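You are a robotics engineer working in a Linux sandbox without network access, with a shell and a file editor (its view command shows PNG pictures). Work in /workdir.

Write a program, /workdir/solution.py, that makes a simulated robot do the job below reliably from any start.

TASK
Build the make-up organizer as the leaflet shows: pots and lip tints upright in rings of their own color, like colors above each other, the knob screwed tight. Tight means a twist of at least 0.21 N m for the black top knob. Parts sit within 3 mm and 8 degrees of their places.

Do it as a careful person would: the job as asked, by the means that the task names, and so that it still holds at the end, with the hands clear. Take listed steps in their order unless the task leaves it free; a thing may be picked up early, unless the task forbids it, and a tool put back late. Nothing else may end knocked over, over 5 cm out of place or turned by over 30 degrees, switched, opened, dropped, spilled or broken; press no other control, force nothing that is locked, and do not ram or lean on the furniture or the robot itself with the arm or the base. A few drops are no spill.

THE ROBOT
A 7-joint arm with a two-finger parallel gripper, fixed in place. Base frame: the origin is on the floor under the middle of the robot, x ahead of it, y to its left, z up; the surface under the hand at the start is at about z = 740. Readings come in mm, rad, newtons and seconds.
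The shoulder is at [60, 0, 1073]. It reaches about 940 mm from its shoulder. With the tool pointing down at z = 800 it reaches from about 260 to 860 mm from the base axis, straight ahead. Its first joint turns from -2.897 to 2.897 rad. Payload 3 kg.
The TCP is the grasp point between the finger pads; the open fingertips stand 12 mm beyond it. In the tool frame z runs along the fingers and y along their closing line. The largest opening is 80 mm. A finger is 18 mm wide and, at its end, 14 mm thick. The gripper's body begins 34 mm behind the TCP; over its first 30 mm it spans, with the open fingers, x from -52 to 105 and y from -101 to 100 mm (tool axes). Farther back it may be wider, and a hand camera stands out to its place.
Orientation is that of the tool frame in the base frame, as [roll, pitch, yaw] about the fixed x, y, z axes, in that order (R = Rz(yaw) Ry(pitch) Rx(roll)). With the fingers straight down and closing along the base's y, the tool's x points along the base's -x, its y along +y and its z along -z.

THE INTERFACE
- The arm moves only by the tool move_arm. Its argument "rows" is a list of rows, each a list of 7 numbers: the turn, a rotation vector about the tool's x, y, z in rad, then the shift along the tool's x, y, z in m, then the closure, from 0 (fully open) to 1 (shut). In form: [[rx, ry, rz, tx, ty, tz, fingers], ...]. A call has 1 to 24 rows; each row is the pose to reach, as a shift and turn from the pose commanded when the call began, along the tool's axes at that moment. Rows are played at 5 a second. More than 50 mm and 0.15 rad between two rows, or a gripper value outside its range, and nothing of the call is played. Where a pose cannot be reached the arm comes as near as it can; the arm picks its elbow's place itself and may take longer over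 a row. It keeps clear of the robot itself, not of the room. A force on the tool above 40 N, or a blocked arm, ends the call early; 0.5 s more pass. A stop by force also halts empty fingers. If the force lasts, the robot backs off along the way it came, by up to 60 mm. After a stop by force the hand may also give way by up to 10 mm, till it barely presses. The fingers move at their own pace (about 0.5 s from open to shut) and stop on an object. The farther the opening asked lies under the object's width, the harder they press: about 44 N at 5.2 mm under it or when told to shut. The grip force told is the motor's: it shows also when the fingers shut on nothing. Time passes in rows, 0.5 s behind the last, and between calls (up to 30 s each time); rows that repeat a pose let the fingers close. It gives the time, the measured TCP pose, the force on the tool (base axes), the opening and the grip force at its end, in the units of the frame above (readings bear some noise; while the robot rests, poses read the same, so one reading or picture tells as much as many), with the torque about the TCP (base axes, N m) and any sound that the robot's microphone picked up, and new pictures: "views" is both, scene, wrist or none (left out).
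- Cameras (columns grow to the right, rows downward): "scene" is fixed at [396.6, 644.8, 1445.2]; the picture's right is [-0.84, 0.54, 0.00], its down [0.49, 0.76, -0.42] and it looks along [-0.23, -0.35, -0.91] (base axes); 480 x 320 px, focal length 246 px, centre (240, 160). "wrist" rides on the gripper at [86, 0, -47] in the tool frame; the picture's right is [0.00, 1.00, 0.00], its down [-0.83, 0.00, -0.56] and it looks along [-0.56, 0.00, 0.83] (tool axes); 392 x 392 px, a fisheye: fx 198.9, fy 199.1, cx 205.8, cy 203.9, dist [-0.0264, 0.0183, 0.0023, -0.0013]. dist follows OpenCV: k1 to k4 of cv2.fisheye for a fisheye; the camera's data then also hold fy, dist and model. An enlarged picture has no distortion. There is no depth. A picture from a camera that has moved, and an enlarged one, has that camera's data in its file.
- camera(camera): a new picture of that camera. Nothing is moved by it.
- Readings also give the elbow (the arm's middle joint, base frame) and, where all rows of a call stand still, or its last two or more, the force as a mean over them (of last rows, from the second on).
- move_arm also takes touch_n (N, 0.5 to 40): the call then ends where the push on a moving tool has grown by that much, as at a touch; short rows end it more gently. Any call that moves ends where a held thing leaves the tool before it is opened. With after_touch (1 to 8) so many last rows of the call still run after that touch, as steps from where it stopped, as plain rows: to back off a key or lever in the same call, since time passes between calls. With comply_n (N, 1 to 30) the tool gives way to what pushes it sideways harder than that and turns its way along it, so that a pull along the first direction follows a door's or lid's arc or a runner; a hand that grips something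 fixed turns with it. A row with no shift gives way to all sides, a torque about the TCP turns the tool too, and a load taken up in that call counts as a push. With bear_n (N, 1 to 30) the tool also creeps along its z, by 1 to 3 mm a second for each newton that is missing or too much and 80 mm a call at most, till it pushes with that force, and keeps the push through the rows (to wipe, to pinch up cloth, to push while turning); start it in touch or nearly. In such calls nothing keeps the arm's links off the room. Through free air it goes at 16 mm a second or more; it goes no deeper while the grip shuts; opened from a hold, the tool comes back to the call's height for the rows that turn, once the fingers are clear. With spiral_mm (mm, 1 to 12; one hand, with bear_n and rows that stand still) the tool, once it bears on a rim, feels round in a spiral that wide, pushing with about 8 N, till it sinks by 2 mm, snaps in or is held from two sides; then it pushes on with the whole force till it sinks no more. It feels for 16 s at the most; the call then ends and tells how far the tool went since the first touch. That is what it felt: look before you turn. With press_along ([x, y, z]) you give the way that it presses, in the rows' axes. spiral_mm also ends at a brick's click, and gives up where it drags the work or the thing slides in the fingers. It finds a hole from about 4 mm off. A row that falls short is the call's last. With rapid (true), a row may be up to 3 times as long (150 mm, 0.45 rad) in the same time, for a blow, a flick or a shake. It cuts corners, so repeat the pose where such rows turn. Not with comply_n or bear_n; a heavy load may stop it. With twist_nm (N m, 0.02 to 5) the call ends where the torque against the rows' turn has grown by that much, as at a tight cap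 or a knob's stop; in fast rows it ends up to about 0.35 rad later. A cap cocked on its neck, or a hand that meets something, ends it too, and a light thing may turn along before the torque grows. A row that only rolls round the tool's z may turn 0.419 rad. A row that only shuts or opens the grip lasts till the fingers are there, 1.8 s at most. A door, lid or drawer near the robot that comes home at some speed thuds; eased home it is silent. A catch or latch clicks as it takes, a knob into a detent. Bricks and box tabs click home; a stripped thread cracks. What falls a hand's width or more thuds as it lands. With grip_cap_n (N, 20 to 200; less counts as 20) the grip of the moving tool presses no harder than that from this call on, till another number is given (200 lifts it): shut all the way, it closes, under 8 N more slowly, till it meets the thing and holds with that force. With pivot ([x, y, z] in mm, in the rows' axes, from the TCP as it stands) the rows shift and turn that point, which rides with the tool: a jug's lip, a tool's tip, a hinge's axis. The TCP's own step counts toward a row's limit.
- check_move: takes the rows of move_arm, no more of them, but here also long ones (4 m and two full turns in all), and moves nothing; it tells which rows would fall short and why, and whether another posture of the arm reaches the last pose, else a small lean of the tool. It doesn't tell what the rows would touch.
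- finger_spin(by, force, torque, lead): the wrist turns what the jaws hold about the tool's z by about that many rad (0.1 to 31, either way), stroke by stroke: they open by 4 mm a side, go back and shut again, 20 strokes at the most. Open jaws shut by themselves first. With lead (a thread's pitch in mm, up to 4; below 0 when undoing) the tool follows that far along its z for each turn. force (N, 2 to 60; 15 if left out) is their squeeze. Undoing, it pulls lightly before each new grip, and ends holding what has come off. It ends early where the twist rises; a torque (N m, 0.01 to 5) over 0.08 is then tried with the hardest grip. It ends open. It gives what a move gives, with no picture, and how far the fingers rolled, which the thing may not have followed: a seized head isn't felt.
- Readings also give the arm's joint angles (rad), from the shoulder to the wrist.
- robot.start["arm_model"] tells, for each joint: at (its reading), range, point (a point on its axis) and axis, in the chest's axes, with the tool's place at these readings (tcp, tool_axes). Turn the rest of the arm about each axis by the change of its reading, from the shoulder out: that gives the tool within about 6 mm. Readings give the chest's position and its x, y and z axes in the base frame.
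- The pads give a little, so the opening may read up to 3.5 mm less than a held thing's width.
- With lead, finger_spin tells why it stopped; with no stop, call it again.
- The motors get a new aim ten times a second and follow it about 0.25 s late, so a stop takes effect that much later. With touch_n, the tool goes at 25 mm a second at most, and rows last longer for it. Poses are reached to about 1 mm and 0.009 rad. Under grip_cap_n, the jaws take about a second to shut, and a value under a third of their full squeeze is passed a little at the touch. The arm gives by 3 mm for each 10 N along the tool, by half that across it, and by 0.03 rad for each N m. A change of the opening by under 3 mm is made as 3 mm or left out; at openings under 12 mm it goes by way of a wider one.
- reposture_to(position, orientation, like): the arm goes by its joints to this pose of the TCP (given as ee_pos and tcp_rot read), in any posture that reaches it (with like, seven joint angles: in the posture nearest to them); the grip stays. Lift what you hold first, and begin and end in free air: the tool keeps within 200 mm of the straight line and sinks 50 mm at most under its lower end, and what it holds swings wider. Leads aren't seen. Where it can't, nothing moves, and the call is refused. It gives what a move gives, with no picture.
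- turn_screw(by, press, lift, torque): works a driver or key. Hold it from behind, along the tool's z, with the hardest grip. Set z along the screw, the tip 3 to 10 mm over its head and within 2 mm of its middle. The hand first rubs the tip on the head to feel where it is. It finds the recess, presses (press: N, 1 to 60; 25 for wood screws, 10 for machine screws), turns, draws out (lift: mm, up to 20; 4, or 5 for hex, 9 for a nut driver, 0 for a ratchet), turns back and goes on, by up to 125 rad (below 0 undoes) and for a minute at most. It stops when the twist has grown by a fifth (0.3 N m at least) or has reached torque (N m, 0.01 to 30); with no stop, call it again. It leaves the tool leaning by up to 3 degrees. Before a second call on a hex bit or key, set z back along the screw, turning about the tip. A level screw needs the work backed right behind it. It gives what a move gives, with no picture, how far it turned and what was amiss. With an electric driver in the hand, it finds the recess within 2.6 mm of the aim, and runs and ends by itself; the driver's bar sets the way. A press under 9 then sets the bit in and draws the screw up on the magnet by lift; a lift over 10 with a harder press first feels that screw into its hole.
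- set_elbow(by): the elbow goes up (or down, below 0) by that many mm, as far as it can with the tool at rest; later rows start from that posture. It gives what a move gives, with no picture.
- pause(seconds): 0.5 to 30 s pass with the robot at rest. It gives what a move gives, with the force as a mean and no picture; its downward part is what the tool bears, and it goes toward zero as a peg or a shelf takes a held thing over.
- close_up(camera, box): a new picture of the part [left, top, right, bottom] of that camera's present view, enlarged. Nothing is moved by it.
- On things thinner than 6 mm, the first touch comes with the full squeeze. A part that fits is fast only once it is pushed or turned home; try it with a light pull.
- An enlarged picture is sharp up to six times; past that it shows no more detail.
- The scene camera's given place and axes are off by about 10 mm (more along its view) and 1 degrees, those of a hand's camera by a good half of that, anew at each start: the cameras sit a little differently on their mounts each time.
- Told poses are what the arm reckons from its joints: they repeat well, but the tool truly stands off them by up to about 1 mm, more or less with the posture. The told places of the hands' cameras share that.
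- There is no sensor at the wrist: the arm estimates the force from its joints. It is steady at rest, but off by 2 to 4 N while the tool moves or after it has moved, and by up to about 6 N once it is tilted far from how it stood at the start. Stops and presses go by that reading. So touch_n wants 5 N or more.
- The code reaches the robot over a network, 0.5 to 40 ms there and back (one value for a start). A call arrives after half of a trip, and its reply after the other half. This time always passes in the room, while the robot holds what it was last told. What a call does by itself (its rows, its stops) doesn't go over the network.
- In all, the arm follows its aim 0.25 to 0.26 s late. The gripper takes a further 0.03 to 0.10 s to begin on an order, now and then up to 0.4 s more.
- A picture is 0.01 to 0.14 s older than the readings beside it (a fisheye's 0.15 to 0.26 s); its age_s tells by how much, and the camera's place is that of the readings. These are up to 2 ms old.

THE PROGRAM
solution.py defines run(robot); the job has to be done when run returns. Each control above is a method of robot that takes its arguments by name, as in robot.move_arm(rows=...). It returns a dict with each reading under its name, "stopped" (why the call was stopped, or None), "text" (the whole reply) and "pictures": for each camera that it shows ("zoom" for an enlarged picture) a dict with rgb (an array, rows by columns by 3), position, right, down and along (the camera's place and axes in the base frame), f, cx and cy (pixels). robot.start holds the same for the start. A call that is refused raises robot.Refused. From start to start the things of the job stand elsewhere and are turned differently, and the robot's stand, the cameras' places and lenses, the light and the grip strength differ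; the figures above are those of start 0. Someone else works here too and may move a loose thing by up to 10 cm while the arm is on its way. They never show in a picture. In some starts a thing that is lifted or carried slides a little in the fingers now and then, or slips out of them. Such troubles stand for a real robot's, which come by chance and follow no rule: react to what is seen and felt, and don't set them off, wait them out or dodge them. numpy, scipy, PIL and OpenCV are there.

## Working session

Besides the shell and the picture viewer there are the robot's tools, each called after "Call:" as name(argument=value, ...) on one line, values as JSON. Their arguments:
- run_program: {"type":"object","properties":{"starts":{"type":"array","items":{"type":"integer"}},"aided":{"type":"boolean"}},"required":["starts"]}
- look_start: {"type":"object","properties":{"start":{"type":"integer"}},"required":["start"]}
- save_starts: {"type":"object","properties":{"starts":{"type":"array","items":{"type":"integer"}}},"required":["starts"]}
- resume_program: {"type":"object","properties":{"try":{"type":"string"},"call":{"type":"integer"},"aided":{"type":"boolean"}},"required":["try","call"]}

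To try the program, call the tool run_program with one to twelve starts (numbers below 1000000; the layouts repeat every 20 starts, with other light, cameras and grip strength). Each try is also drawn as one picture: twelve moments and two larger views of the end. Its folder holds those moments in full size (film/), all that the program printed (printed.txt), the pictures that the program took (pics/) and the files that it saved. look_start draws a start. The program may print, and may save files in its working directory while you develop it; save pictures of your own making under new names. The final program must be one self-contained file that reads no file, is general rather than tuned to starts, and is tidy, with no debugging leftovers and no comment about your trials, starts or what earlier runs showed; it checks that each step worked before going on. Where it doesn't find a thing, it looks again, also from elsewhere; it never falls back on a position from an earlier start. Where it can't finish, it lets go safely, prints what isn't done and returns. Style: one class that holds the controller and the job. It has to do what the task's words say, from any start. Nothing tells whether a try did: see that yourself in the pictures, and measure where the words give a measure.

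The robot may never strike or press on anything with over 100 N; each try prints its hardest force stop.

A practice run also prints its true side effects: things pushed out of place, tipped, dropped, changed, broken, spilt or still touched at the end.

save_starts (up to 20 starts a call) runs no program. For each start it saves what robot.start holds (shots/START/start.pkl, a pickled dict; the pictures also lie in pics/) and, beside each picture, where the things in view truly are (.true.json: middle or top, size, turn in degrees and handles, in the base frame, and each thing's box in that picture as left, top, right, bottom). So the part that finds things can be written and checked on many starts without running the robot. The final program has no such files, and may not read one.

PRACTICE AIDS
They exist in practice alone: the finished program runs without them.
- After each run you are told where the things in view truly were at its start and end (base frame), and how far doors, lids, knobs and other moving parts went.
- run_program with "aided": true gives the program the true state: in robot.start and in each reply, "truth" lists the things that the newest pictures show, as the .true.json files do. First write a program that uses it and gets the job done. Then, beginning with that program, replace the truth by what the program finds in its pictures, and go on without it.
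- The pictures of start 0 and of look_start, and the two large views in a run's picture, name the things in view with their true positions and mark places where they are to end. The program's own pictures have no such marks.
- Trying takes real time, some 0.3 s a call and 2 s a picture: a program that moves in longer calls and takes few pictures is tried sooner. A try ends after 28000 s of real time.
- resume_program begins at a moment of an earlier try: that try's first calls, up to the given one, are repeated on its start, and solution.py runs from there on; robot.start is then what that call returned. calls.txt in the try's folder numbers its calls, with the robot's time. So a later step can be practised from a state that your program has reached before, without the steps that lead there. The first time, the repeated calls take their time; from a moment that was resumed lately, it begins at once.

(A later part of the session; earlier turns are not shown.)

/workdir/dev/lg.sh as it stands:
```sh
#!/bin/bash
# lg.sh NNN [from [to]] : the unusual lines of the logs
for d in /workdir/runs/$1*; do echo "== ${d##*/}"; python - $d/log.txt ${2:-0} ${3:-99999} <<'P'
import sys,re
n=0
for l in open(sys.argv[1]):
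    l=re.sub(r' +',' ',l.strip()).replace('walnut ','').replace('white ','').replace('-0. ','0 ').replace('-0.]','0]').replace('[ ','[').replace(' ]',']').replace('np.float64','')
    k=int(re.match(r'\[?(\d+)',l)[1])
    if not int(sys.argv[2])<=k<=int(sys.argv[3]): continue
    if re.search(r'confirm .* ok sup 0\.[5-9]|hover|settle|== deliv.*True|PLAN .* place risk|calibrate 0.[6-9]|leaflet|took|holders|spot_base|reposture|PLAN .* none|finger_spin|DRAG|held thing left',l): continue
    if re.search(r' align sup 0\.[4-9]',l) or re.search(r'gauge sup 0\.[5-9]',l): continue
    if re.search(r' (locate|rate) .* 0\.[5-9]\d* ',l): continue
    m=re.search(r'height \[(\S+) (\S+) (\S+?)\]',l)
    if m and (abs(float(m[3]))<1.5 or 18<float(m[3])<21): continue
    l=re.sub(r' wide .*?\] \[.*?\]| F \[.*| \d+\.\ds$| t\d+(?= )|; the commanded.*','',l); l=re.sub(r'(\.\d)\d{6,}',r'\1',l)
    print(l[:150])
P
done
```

Call:
run_program(starts=[28,3,5,12,18,19], aided=true)

```text
start 28: the program ran to its end; ended at 1511 s after 714 calls; force stops 0; side effects: none; picture: runs/028_start28/film.png
truly, at the start (base frame, mm): long side rail middle [226.0, 721.0, 767.0], turned 45.0 degrees; white divider middle [117.0, 612.0, 775.0], turned 45.0 degrees; long side rail middle [251.0, 697.0, 767.0], turned 45.0 degrees; white divider middle [141.0, 587.0, 775.0], turned 45.0 degrees; long side rail middle [276.0, 672.0, 767.0], turned 45.0 degrees; white divider middle [166.0, 562.0, 775.0], turned 45.0 degrees; long side rail middle [300.0, 647.0, 767.0], turned 45.0 degrees; white divider middle [191.0, 537.0, 775.0], turned 45.0 degrees; red blush pot middle [563.0, 269.0, 756.0], turned 174.0 degrees; pink blush pot middle [376.0, 313.0, 768.0], turned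 -45.0 degrees; orange blush pot middle [469.0, 194.0, 756.0], turned 12.0 degrees; purple blush pot middle [431.0, 368.0, 768.0], turned -45.0 degrees; round upper tier middle [549.0, 422.0, 763.0], turned 45.0 degrees; brass collar middle [445.0, 609.0, 759.0], turned -148.0 degrees; red lip tint middle [293.0, 315.0, 775.0], turned 162.0 degrees; pink lip tint middle [351.0, 262.0, 775.0], turned -114.0 degrees
truly, at the end (base frame, mm): long side rail middle [299.0, 556.0, 781.0], turned 45.0 degrees; white divider middle [328.0, 529.0, 789.0], turned 135.0 degrees; long side rail middle [415.0, 555.0, 781.0], turned -45.0 degrees; white divider middle [388.0, 468.0, 789.0], turned -45.0 degrees; long side rail middle [300.0, 441.0, 781.0], turned -45.0 degrees; white divider middle [388.0, 529.0, 789.0], turned 45.0 degrees; long side rail middle [415.0, 441.0, 781.0], turned 45.0 degrees; white divider middle [328.0, 468.0, 789.0], turned 45.0 degrees; red blush pot middle [358.0, 439.0, 782.0], turned 99.0 degrees; pink blush pot middle [417.0, 499.0, 782.0], turned -75.0 degrees; orange blush pot middle [357.0, 558.0, 782.0], turned 57.0 degrees; purple blush pot middle [298.0, 499.0, 782.0], turned -151.0 degrees; round upper tier middle [357.0, 498.0, 829.0], turned -45.0 degrees; brass collar middle [358.0, 498.0, 847.0], turned -137.0 degrees; red lip tint middle [358.0, 452.0, 857.0], turned 178.0 degrees; pink lip tint middle [402.0, 498.0, 857.0], turned -64.0 degrees
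Trying again: forced.
Trying again: forced.
Trying again: forced.
The organizer is built.
calls 714 sim 1511s wall 2141s in calls 1400s; missed 1 slid 2 fail 0

start 3: the program ran to its end; ended at 2062 s after 934 calls; force stops 0; side effects: none; picture: runs/028_start3/film.png
truly, at the start (base frame, mm): long side rail middle [262.0, 545.0, 767.0], turned 45.0 degrees; white divider middle [152.0, 435.0, 775.0], turned 45.0 degrees; long side rail middle [286.0, 520.0, 767.0], turned 45.0 degrees; white divider middle [177.0, 410.0, 775.0], turned 45.0 degrees; long side rail middle [311.0, 495.0, 767.0], turned 45.0 degrees; white divider middle [201.0, 385.0, 775.0], turned 45.0 degrees; long side rail middle [336.0, 470.0, 767.0], turned 45.0 degrees; white divider middle [226.0, 361.0, 775.0], turned 45.0 degrees; red blush pot middle [434.0, 1.0, 760.0], turned -37.0 degrees; pink blush pot middle [448.0, 126.0, 768.0], turned -62.0 degrees; orange blush pot middle [594.0, 67.0, 756.0], turned -155.0 degrees; purple blush pot middle [467.0, 191.0, 768.0], turned -45.0 degrees; round upper tier middle [608.0, 231.0, 763.0], turned -59.0 degrees; brass collar middle [509.0, 451.0, 750.0], turned -47.0 degrees; red lip tint middle [134.0, 325.0, 775.0], turned -18.0 degrees; pink lip tint middle [310.0, 135.0, 749.0], turned -53.0 degrees
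truly, at the end (base frame, mm): long side rail middle [336.0, 264.0, 781.0], turned 135.0 degrees; white divider middle [362.0, 291.0, 789.0], turned -135.0 degrees; long side rail middle [450.0, 379.0, 781.0], turned 135.0 degrees; white divider middle [423.0, 353.0, 789.0], turned 45.0 degrees; long side rail middle [450.0, 264.0, 781.0], turned 45.0 degrees; white divider middle [362.0, 353.0, 789.0], turned -45.0 degrees; long side rail middle [336.0, 379.0, 781.0], turned 45.0 degrees; white divider middle [424.0, 291.0, 789.0], turned -45.0 degrees; red blush pot middle [393.0, 262.0, 782.0], turned -144.0 degrees; pink blush pot middle [452.0, 323.0, 782.0], turned -47.0 degrees; orange blush pot middle [393.0, 383.0, 782.0], turned -141.0 degrees; purple blush pot middle [333.0, 322.0, 782.0], turned 151.0 degrees; round upper tier middle [393.0, 322.0, 829.0], turned -45.0 degrees; brass collar middle [392.0, 321.0, 847.0], turned -63.0 degrees; red lip tint middle [393.0, 276.0, 857.0], turned -18.0 degrees; pink lip tint middle [439.0, 322.0, 857.0], turned 167.0 degrees
Trying again: forced.
Trying again: forced.
Trying again: the walnut rail is not where it was.
Trying again: forced.
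The organizer is built.
calls 934 sim 2062s wall 2708s in calls 1768s; missed 1 slid 1 fail 1

start 5: the program ran to its end; ended at 1048 s after 505 calls; force stops 1, the hardest at 40 N; side effects: none; picture: runs/028_start5/film.png
truly, at the start (base frame, mm): long side rail middle [297.0, 651.0, 767.0], turned 45.0 degrees; white divider middle [187.0, 541.0, 775.0], turned 45.0 degrees; long side rail middle [322.0, 626.0, 767.0], turned 45.0 degrees; white divider middle [212.0, 516.0, 775.0], turned 45.0 degrees; long side rail middle [346.0, 601.0, 767.0], turned 45.0 degrees; white divider middle [237.0, 491.0, 775.0], turned 45.0 degrees; long side rail middle [371.0, 576.0, 767.0], turned 45.0 degrees; white divider middle [262.0, 467.0, 775.0], turned 45.0 degrees; red blush pot middle [580.0, 156.0, 756.0], turned 178.0 degrees; pink blush pot middle [369.0, 231.0, 756.0], turned -146.0 degrees; orange blush pot middle [535.0, 209.0, 768.0], turned -121.0 degrees; purple blush pot middle [502.0, 297.0, 768.0], turned -45.0 degrees; round upper tier middle [644.0, 346.0, 763.0], turned -62.0 degrees; brass collar middle [501.0, 593.0, 750.0], turned -48.0 degrees; red lip tint middle [445.0, 206.0, 787.0], turned 131.0 degrees; pink lip tint middle [385.0, 279.0, 787.0], turned -45.0 degrees
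truly, at the end (base frame, mm): long side rail middle [142.0, 777.0, 755.0], turned -45.0 degrees; white divider middle [187.0, 541.0, 775.0], turned 45.0 degrees; long side rail middle [485.0, 370.0, 781.0], turned 45.0 degrees; white divider middle [212.0, 516.0, 775.0], turned 45.0 degrees; long side rail middle [485.0, 485.0, 781.0], turned -45.0 degrees; white divider middle [237.0, 491.0, 775.0], turned 45.0 degrees; long side rail middle [371.0, 485.0, 781.0], turned 45.0 degrees; white divider middle [262.0, 467.0, 775.0], turned 45.0 degrees; red blush pot middle [580.0, 156.0, 756.0], turned 178.0 degrees; pink blush pot middle [369.0, 231.0, 756.0], turned -146.0 degrees; orange blush pot middle [535.0, 209.0, 768.0], turned -121.0 degrees; purple blush pot middle [502.0, 297.0, 768.0], turned -45.0 degrees; round upper tier middle [644.0, 346.0, 763.0], turned -62.0 degrees; brass collar middle [569.0, 470.0, 762.0], turned 56.0 degrees; red lip tint middle [445.0, 206.0, 787.0], turned 131.0 degrees; pink lip tint middle [385.0, 279.0, 787.0], turned -45.0 degrees
Trying again: forced.
Trying again: forced.
Trying again: a move was cut short: stopped in row 4: the force on the tool passed its limit at 40 N (the readings are from after the stop); the commanded pose is now the measured one.
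Stopping: the walnut rail was not found.
Not done: walnut rail, white divider, white divider, white divider, white divider, red pot, purple pot, pink pot, orange pot, tier, brass collar, black knob, red tint, purple tint, pink tint, orange tint.
calls 505 sim 1048s wall 1546s in calls 757s; missed 2 slid 0 fail 0

start 12: the program ran to its end; ended at 2600 s after 1133 calls; force stops 1, the hardest at 40 N; side effects: none; picture: runs/028_start12/film.png
truly, at the start (base frame, mm): long side rail middle [403.0, 615.0, 767.0], turned 45.0 degrees; white divider middle [293.0, 506.0, 775.0], turned 45.0 degrees; long side rail middle [428.0, 591.0, 767.0], turned 45.0 degrees; white divider middle [318.0, 481.0, 775.0], turned 45.0 degrees; long side rail middle [452.0, 566.0, 767.0], turned 45.0 degrees; white divider middle [343.0, 456.0, 775.0], turned 45.0 degrees; long side rail middle [477.0, 541.0, 767.0], turned 45.0 degrees; white divider middle [368.0, 431.0, 775.0], turned 45.0 degrees; red blush pot middle [709.0, 117.0, 756.0], turned -170.0 degrees; pink blush pot middle [387.0, 279.0, 756.0], turned 76.0 degrees; orange blush pot middle [618.0, 110.0, 768.0], turned 80.0 degrees; purple blush pot middle [551.0, 228.0, 768.0], turned 119.0 degrees; round upper tier middle [726.0, 316.0, 763.0], turned 45.0 degrees; brass collar middle [630.0, 533.0, 750.0], turned 138.0 degrees; red lip tint middle [380.0, 405.0, 787.0], turned -91.0 degrees; pink lip tint middle [324.0, 365.0, 775.0], turned -105.0 degrees
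truly, at the end (base frame, mm): long side rail middle [477.0, 335.0, 781.0], turned 135.0 degrees; white divider middle [503.0, 423.0, 789.0], turned 135.0 degrees; long side rail middle [475.0, 449.0, 781.0], turned 45.0 degrees; white divider middle [503.0, 362.0, 789.0], turned -135.0 degrees; long side rail middle [591.0, 450.0, 781.0], turned -45.0 degrees; white divider middle [563.0, 362.0, 789.0], turned -45.0 degrees; long side rail middle [590.0, 335.0, 781.0], turned 45.0 degrees; white divider middle [563.0, 422.0, 789.0], turned 45.0 degrees; red blush pot middle [533.0, 333.0, 782.0], turned 101.0 degrees; orange blush pot middle [533.0, 452.0, 782.0], turned 154.0 degrees; purple blush pot middle [474.0, 393.0, 782.0], turned 134.0 degrees; round upper tier middle [534.0, 392.0, 829.0], turned -45.0 degrees; brass collar middle [533.0, 393.0, 847.0], turned -143.0 degrees; red lip tint middle [535.0, 347.0, 857.0], turned -88.0 degrees; pink lip tint middle [580.0, 393.0, 857.0], turned -121.0 degrees; orange lip tint middle [534.0, 438.0, 857.0], turned -173.0 degrees
Trying again: the fingers missed the walnut rail.
Trying again: forced.
Trying again: the fingers missed the walnut rail.
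Trying again: a move was cut short: stopped in row 1: the force on the tool passed its limit at 40 N (the readings are from after the stop); the commanded pose is now the measured one.
Trying again: the walnut rail is not where it was.
Trying again: forced.
Trying again: the white divider cannot be gripped.
Trying again: the white divider cannot be gripped.
Trying again: the white divider cannot be gripped.
Trying again: the white divider is not where it was.
Trying again: forced.
The organizer is built.
calls 1133 sim 2600s wall 3286s in calls 2167s; missed 6 slid 7 fail 2

start 18: the program ran to its end; ended at 2001 s after 864 calls; force stops 2, the hardest at 40 N; side effects: none; picture: runs/028_start18/film.png
truly, at the start (base frame, mm): long side rail middle [261.0, 686.0, 767.0], turned 45.0 degrees; white divider middle [152.0, 576.0, 775.0], turned 45.0 degrees; long side rail middle [286.0, 661.0, 767.0], turned 45.0 degrees; white divider middle [177.0, 552.0, 775.0], turned 45.0 degrees; long side rail middle [311.0, 636.0, 767.0], turned 45.0 degrees; white divider middle [201.0, 527.0, 775.0], turned 45.0 degrees; long side rail middle [336.0, 612.0, 767.0], turned 45.0 degrees; white divider middle [226.0, 502.0, 775.0], turned 45.0 degrees; red blush pot middle [428.0, 149.0, 760.0], turned -44.0 degrees; pink blush pot middle [431.0, 253.0, 768.0], turned 31.0 degrees; orange blush pot middle [547.0, 199.0, 756.0], turned -145.0 degrees; purple blush pot middle [472.0, 317.0, 768.0], turned 80.0 degrees; round upper tier middle [585.0, 387.0, 763.0], turned 45.0 degrees; brass collar middle [423.0, 618.0, 759.0], turned -154.0 degrees; red lip tint middle [194.0, 446.0, 787.0], turned -35.0 degrees; pink lip tint middle [129.0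, 452.0, 749.0], turned 132.0 degrees
truly, at the end (base frame, mm): long side rail middle [450.0, 520.0, 781.0], turned 135.0 degrees; white divider middle [362.0, 433.0, 789.0], turned -135.0 degrees; long side rail middle [449.0, 405.0, 781.0], turned 45.0 degrees; white divider middle [362.0, 493.0, 789.0], turned 135.0 degrees; long side rail middle [334.0, 520.0, 781.0], turned 45.0 degrees; white divider middle [423.0, 432.0, 789.0], turned -45.0 degrees; long side rail middle [335.0, 405.0, 781.0], turned -45.0 degrees; white divider middle [422.0, 493.0, 789.0], turned 45.0 degrees; red blush pot middle [393.0, 404.0, 782.0], turned -77.0 degrees; orange blush pot middle [393.0, 522.0, 782.0], turned -40.0 degrees; purple blush pot middle [333.0, 463.0, 782.0], turned 35.0 degrees; round upper tier middle [392.0, 464.0, 829.0], turned -45.0 degrees; brass collar middle [392.0, 463.0, 847.0], turned -157.0 degrees; red lip tint middle [393.0, 419.0, 857.0], turned -149.0 degrees; pink lip tint middle [438.0, 464.0, 857.0], turned -94.0 degrees; orange lip tint middle [392.0, 509.0, 857.0], turned -118.0 degrees
Trying again: forced.
Trying again: forced.
Trying again: the white divider is not where it was.
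Trying again: the white divider is not where it was.
Trying again: forced.
The organizer is built.
calls 864 sim 2001s wall 2677s in calls 1714s; missed 2 slid 2 fail 2

start 19: the program ran to its end; ended at 649 s after 319 calls; force stops 0; side effects: none; picture: runs/028_start19/film.png
truly, at the start (base frame, mm): long side rail middle [261.0, 686.0, 767.0], turned 45.0 degrees; white divider middle [152.0, 576.0, 775.0], turned 45.0 degrees; long side rail middle [286.0, 661.0, 767.0], turned 45.0 degrees; white divider middle [177.0, 552.0, 775.0], turned 45.0 degrees; long side rail middle [311.0, 636.0, 767.0], turned 45.0 degrees; white divider middle [201.0, 527.0, 775.0], turned 45.0 degrees; long side rail middle [336.0, 612.0, 767.0], turned 45.0 degrees; white divider middle [226.0, 502.0, 775.0], turned 45.0 degrees; red blush pot middle [529.0, 174.0, 756.0], turned -108.0 degrees; pink blush pot middle [358.0, 246.0, 756.0], turned 21.0 degrees; orange blush pot middle [452.0, 197.0, 768.0], turned -15.0 degrees; purple blush pot middle [467.0, 332.0, 768.0], turned -45.0 degrees; round upper tier middle [585.0, 387.0, 763.0], turned 45.0 degrees; brass collar middle [466.0, 559.0, 759.0], turned 146.0 degrees; red lip tint middle [402.0, 296.0, 787.0], turned -177.0 degrees; pink lip tint middle [296.0, 282.0, 749.0], turned 133.0 degrees
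truly, at the end (base frame, mm): long side rail middle [449.0, 406.0, 781.0], turned -135.0 degrees; white divider middle [152.0, 576.0, 775.0], turned 45.0 degrees; long side rail middle [335.0, 407.0, 781.0], turned -45.0 degrees; white divider middle [343.0, 471.0, 776.0], turned -91.0 degrees; long side rail middle [449.0, 522.0, 781.0], turned -45.0 degrees; white divider middle [423.0, 433.0, 789.0], turned -45.0 degrees; long side rail middle [335.0, 522.0, 781.0], turned 45.0 degrees; white divider middle [423.0, 495.0, 789.0], turned 45.0 degrees; red blush pot middle [529.0, 174.0, 756.0], turned -108.0 degrees; pink blush pot middle [358.0, 246.0, 756.0], turned 21.0 degrees; orange blush pot middle [452.0, 197.0, 768.0], turned -15.0 degrees; purple blush pot middle [467.0, 332.0, 768.0], turned -45.0 degrees; round upper tier middle [585.0, 387.0, 763.0], turned 45.0 degrees; brass collar middle [466.0, 559.0, 759.0], turned 146.0 degrees; red lip tint middle [402.0, 296.0, 787.0], turned -177.0 degrees; pink lip tint middle [296.0, 282.0, 749.0], turned 133.0 degrees
Trying again: forced.
Trying again: forced.
Trying again: there is no room to put the white divider down.
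Stopping: there is no room to put the white divider down.
While stopping: there is no room to put the white divider down.
Not done: white divider, white divider, red pot, purple pot, pink pot, orange pot, tier, brass collar, black knob, red tint, purple tint, pink tint, orange tint.
calls 319 sim 649s wall 1144s in calls 542s; missed 0 slid 0 fail 0
```

```bash
cd /workdir; dev/lg.sh 028_start5; dev/lg.sh 028_start19; tail -9 runs/028_start19/log.txt | sed -E 's/ +/ /g' | cut -c1-170
```

```text
== 028_start5
100 locate brass collar 0.37 [168. 65.5 -1.1] ax[1. -0.06 0.] yaw86.7
113 PLAN brass collar lie risk 8.3 w22 at [4. 0. 8.5] lean 0.13 head -3
121 FORCED DROP brass collar 11 37 [93. -52. 86.]
121 !! TROUBLE RuntimeError('forced')
154 FORCED DROP rail 5 8 [0 81. 81.]
154 !! TROUBLE RuntimeError('forced')
185 height [-0.4 0.3 27.2]
186 height [-0.6 0.2 26.9]
187 insert MISSED
193 height [0.8 -0.1 29.8]
194 height [0.7 -0.1 29.6]
195 insert MISSED
263 height [0.9 0.6 27.1]
264 height [0.1 0.4 6.8]
[265 move_arm] stopped in row 4: the force on the tool passed its limit at 40 N (the readings are from after the stop)
265 !! TROUBLE RuntimeError('a move was cut short: stopped in row 4: the force on the tool passed its limit at 40 N (the readings are from after the s
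269 height [2.4 1.1 23.8]
283 locate rail 0.22 [44.3 449.1 4.2] ax[-0.01 0. 1.] yaw-90.4 TRUE[-0.2 0.4 -0.1] tilt 0/1
283 == delivered rail stand False None
294 locate rail 0.32 [44.4 449.4 3.1] ax[0. 0 -1.] yaw-90.5 TRUE[0.6 0.3 -1.] tilt 0/180
305 locate rail 0.37 [44.6 449.3 3.6] ax[0. 0. -1.] yaw-90.4 TRUE[-0.2 -0.3 -0.6] tilt 0/180
316 locate rail 0 None
316 locate rail 0.15 [-70.6 173.5 58.1] ax[0.31 -0.28 -0.91] yaw78.4 TRUE[-11.5 2.2 37.9] tilt 0/155
326 locate rail 0.18 [-17.5 82.2 70.4] ax[-0.04 0.08 1.] yaw-0.9 TRUE[-5.2 -8.3 43.2] tilt 0/5
420 locate rail 0.13 [-7.5 -81. 28.9] ax[0. 0. -1.] yaw-179.6
503 locate rail 0.12 [81. 6.4 29.2] ax[0 0. 1.] yaw-90.4
503 !! TROUBLE LookupError('the rail was not found')
== 028_start19
142 FORCED DROP rail 5 21 [46. 133. 87.]
142 !! TROUBLE RuntimeError('forced')
263 FORCED DROP divider 27 39 [-45. 30. 100.]
263 !! TROUBLE RuntimeError('forced')
288 plan_drag [-43.6 24.5 35.5] ax[0. 0. -1.] yaw-60.0 [10.01 17.32 0.]
305 PLAN divider lie risk 29.4 w68.9 at [-25.6 0. 5.] lean 0.37 head 132
313 !! TROUBLE RuntimeError('there is no room to put the divider down')
 288 t560 plan_drag [-43.6 24.5 35.5] ax[ 0. 0. -1.] yaw-60.0 [10.01 17.32 0. ] 0.5s
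 304 t603 locate white divider 0.86 [-33.3 36.9 21. ] ax[-0.67 0.74 -0. ] yaw42.4 TRUE[ 0.4 0.3 -0.1] tilt 90/90 2.1s
 304 t603 DRAG white divider True [-33.3 36.9 21. ] ax[ 0.67 -0.74 0. ] yaw42.4
 304 t603 PLAN white divider stand none 4.2s
 304 t603 PLAN white divider prop none 3.2s
 305 t603 PLAN white divider lie risk 29.4 w68.99999999999996 at [-25.6 0. 5. ] lean 0.37 head 132 7.9s
 309 t631 confirm white divider ok sup 0.86 match 0.74 d [ 0. -0. -0.] 1
 312 t635 took 68.3 
 313 t637 !! TROUBLE RuntimeError('there is no room to put the white divider down')
```

```bash
cd /workdir && dev/lg.sh 028_start12; dev/lg.sh 028_start18
```

```text
== 028_start12
101 locate black knob 0.49 [130.3 -60.8 11.4] ax[0 0. 1.] yaw5.3
112 locate black knob 0.44 [129.9 -60.8 11.1] ax[0 0. 1.] yaw-119.5
112 locate brass collar 0.46 [167.1 30.2 -1.1] ax[-1. 0.04 0] yaw-92.3
124 PLAN brass collar lie risk 8.3 w22 at [4. 0 7.5] lean -0.13 head 2
149 == delivered brass collar lie False [-127. 405.7 -0.6] ax[0.86 0.52 0.] yaw121.2
150 PLAN brass collar stand risk 7.7 w22 at [-3.9 0 9.] lean -0.25 head 31
174 == delivered brass collar stand False [-127.2 404. -4.4] ax[0 0. 1.] yaw29.6
182 !! TROUBLE RuntimeError('the fingers missed the rail')
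220 FORCED DROP rail 13 21 [75. 29. 88.]
220 !! TROUBLE RuntimeError('forced')
245 PLAN rail prop risk 15.4 w30.0 at [-41.2 0. 11.] lean -0.12 head -64
282 == delivered rail prop False [63.2 -272.3 3.] ax[0 0.54 0.84] yaw-179.9
299 gauge SLID sup 0.69 d [-1. 0.3 -2.] [2. -31. -3.] TRUE[-1.3 -0.1 1.] tilt 0/2
305 height [0.3 -0.4 2.1]
346 plan_drag [63.2 -272.3 28.9] ax[0. 0. -1.] yaw180.0 [-20. -0.03 0.]
368 PLAN rail lie risk 17.4 w30.4 at [-26.3 2.7 10.6] lean -0.00 head 0
374 !! TROUBLE RuntimeError('the fingers missed the rail')
403 PLAN rail lie risk 23.6 w30.3 at [-26.2 3.1 12.2] lean -0.00 head -0
[409 move_arm] stopped in row 1: the force on the tool passed its limit at 40 N (the readings are from after the stop)
409 !! TROUBLE RuntimeError('a move was cut short: stopped in row 1: the force on the tool passed its limit at 40 N (the readings are from after the s
411 PLAN rail lie risk 23.6 w30.3 at [-26.2 3.1 12.2] lean -0.00 head -0
414 confirm rail FAIL sup 0.25 match -0.15 d [1.7 -3.2 0.] -1
414 !! TROUBLE RuntimeError('the rail is not where it was')
444 plan_drag [66.4 -297.1 5.3] ax[0. 0. -1.] yaw-60.0 [-9.38 -17.66 0.]
462 PLAN rail prop risk 18.5 w30.0 at [-48.7 0 11.] lean -0.00 head 2
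495 locate rail 0.41 [65.3 -271.8 4.3] ax[0. -0.33 -0.94] yaw0.1 TRUE[0.7 1.9 -0.8] tilt 161/161
495 == delivered rail prop False [65.3 -271.8 4.3] ax[0 0.33 0.94] yaw0.1
527 FORCED DROP divider 8 23 [-60. 97. 110.]
527 !! TROUBLE RuntimeError('forced')
556 PLAN divider stand risk 21.7 w68.9 at [-4.6 0. 16.7] lean 0.00 head -78
582 == delivered divider stand False [42.2 405.6 11.8] ax[0 0. 1.] yaw59.9
646 plan_drag None None
646 !! TROUBLE RuntimeError('the divider cannot be gripped')
667 plan_drag None None
667 !! TROUBLE RuntimeError('the divider cannot be gripped')
689 plan_drag None None
690 PLAN black knob stand risk 7.2 w30 at [0. 0. 6.] lean -0.00 head 0
701 height [0.6 0.6 21.2]
715 == delivered black knob stand False [-44.4 -451.2 -0.8] ax[0 0. 1.] yaw130.5
715 plan_drag None None
715 !! TROUBLE RuntimeError('the divider cannot be gripped')
740 locate divider 0.46 [-27.5 -41.3 74.2] ax[-0.58 -0.65 -0.49] yaw119.2 TRUE[-2.1 25.1 36.8] tilt 180/120
742 PLAN divider lie risk 15.9 w55.7 at [-24.8 -6. 11.4] lean 0.48 head 138
746 confirm divider FAIL sup 0.14 match -0.65 d [1.1 0.6 0] 29
746 !! TROUBLE RuntimeError('the divider is not where it was')
780 gauge SLID sup 0.70 d [0.4 0. -0.5] [1. 45. -3.] TRUE[-1.2 -1.4 1.] tilt 0/3
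786 height [-0.3 -0.3 3.3]
787 height [0.4 -0.6 3.4]
788 insert MISSED
790 gauge SLID sup 0.66 d [1.2 -0.1 1.] [-1. 41. -2.] TRUE[-1.6 -1. 0.3] tilt 0/3
796 height [1.2 -0.1 3.8]
797 height [1.8 -0.2 3.8]
798 insert MISSED
804 height [1.3 0.3 30.9]
805 height [0.7 0. 3.8]
806 height [1.2 -0.1 3.8]
807 insert MISSED
816 track_base [(0.6), (0.6)] [-0.2 0.2 0.] ax[0 0 1.] yaw0.1 -> [0. 0. 0.] ax[0. 0. 1.] yaw0.0
819 gauge SLID sup 0.56 d [1.1 -0.1 1.9] [7. 50. -3.] TRUE[-1.4 -0.8 0] tilt 1/3
825 height [0.6 -0.2 3.4]
826 height [1.2 -0.5 3.2]
827 insert MISSED
829 gauge SLID sup 0.70 d [-1.5 0. 2.4] [5. -27. -1.] TRUE[0.8 -0.8 -2.5] tilt 1/1
831 gauge SLID sup 0.71 d [2.4 0 -2.1] [3. 45. -1.] TRUE[-1.8 -1.3 0.8] tilt 1/3
837 height [1. 0.1 3.2]
838 height [1.4 0.1 3.2]
839 insert MISSED
845 height [0.6 -1. 2.9]
846 height [1. -1.1 2.9]
847 insert MISSED
849 gauge SLID sup 0.63 d [-1.4 -0.1 2.9] [2. -5. -1.] TRUE[0.8 -1.8 -1.8] tilt 1/1
870 FORCED DROP red pot 7 19 [-57. -195. 100.]
870 !! TROUBLE RuntimeError('forced')
1029 height [0.2 0. 4.3]
1030 height [0.4 -0.1 4.3]
[1031 move_arm] stopped in row 2: it sank and bears again, or is held from two sides
1052 track_base [(0.56), (0.56)] [0.4 -0.5 77.4] ax[0. 0. 1.] yaw-0.2 -> [0. 0. 0.] ax[0. 0. 1.] yaw0.0
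1133 rate black knob 0.48 [-0.3 0.1 113.9] ax[0.01 -0.02 1.] yaw0.5
== 028_start18
100 FORCED DROP rail 5 8 [1. 81. 83.]
100 !! TROUBLE RuntimeError('forced')
178 plan_drag [11.3 118.8 17.4] ax[0. 0. -1.] yaw-120.0 [17.69 -9.33 0.]
196 plan_drag [19.5 114.8 17.3] ax[0. 0. -1.] yaw-150.0 [16.86 10.75 0.]
214 plan_drag [27.7 119.5 17.5] ax[0. 0. -1.] yaw-30.0 [59.97 1.89 0.]
[217 move_arm] stopped in row 5: the force on the tool passed its limit at 40 N (the readings are from after the stop)
230 plan_drag [33.6 119.9 17.5] ax[0. 0. -1.] yaw-60.0 [17.7 -9.31 0.]
[235 move_arm] stopped in row 3: the force on the tool passed its limit at 40 N (the readings are from after the stop)
248 plan_drag [33.7 120.1 18.2] ax[0. 0. -1.] yaw-60.0 [17.74 -9.24 0.]
268 plan_drag [34. 119. 18.3] ax[0. 0. -1.] yaw-60.0 [17.82 -9.08 0.]
286 PLAN rail prop risk 22.6 w29.9 at [-63.8 0. 12.5] lean 0.00 head -177
324 locate rail 0.39 [48.2 -273.4 3.2] ax[0 -0.02 1.] yaw179.9 TRUE[0.1 1.1 -1.4] tilt 180/1
324 == delivered rail prop False [48.2 -273.4 3.2] ax[0 -0.02 1.] yaw179.9
357 gauge SLID sup 0.77 d [2.3 0.2 -2.6] [-1. 46. 2.] TRUE[-1.4 -0.6 0.6] tilt 0/3
363 height [-0.8 0.4 3.1]
364 height [-0.7 0.4 3.2]
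365 insert MISSED
367 gauge SLID sup 0.73 d [1. 0.4 0.6] [0 49. -1.] TRUE[-1.1 -1. 0.8] tilt 0/3
373 height [-0.1 -0.3 3.1]
374 height [0.2 -0.3 3.1]
375 insert MISSED
381 height [0.4 0.4 1.9]
417 FORCED DROP divider 21 39 [-56. 85. 89.]
417 !! TROUBLE RuntimeError('forced')
439 locate divider 0.34 [-225.7 245.2 77.] ax[0.95 0 -0.3] yaw-87.1
451 locate divider 0.4 [-200.8 107. 110.] ax[0.84 0.22 -0.5] yaw-116.8
473 plan_drag [-200.8 107. 159.2] ax[0. 0. -1.] yaw-0.0 [21.91 -33.46 0.]
489 locate divider 0.41 [-140.7 -19.6 30.1] ax[0.83 -0.53 -0.2] yaw66.6
490 PLAN divider prop risk 18.7 w46.0 at [-25.6 0. 13.] lean 0.61 head 58
492 confirm divider FAIL sup 0.07 match -0.58 d [0.1 0.4 0] 1
492 !! TROUBLE RuntimeError('the divider is not where it was')
505 locate divider 0.42 [-196.6 80.3 89.7] ax[0.06 0.2 -0.98] yaw-80.6
519 locate divider 0.46 [-193. 90. 79.4] ax[-0.14 0.04 0.99] yaw88.4
526 confirm divider FAIL sup 0.23 match -0.09 d [1.6 -1. 0.] 59
526 !! TROUBLE RuntimeError('the divider is not where it was')
624 PLAN red pot stand risk 7.4 w40 at [-6.1 0 9.5] lean -0.25 head 2
634 FORCED DROP red pot 25 29 [-130. -225. 77.]
634 !! TROUBLE RuntimeError('forced')
747 track_base [(0.67), (0.67)] [0.1 0.6 77.3] ax[0. 0 1.] yaw-0.2 -> [0. 0. 0.] ax[0. 0. 1.] yaw0.0
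805 PLAN pink tint stand risk 6.6 w19 at [-25.5 0 8.] lean -0.00 head -4
818 height [-1.1 0 21.8]
835 == delivered pink tint stand False [-131.7 406. 23.5] ax[0 0 1.] yaw79.7
```

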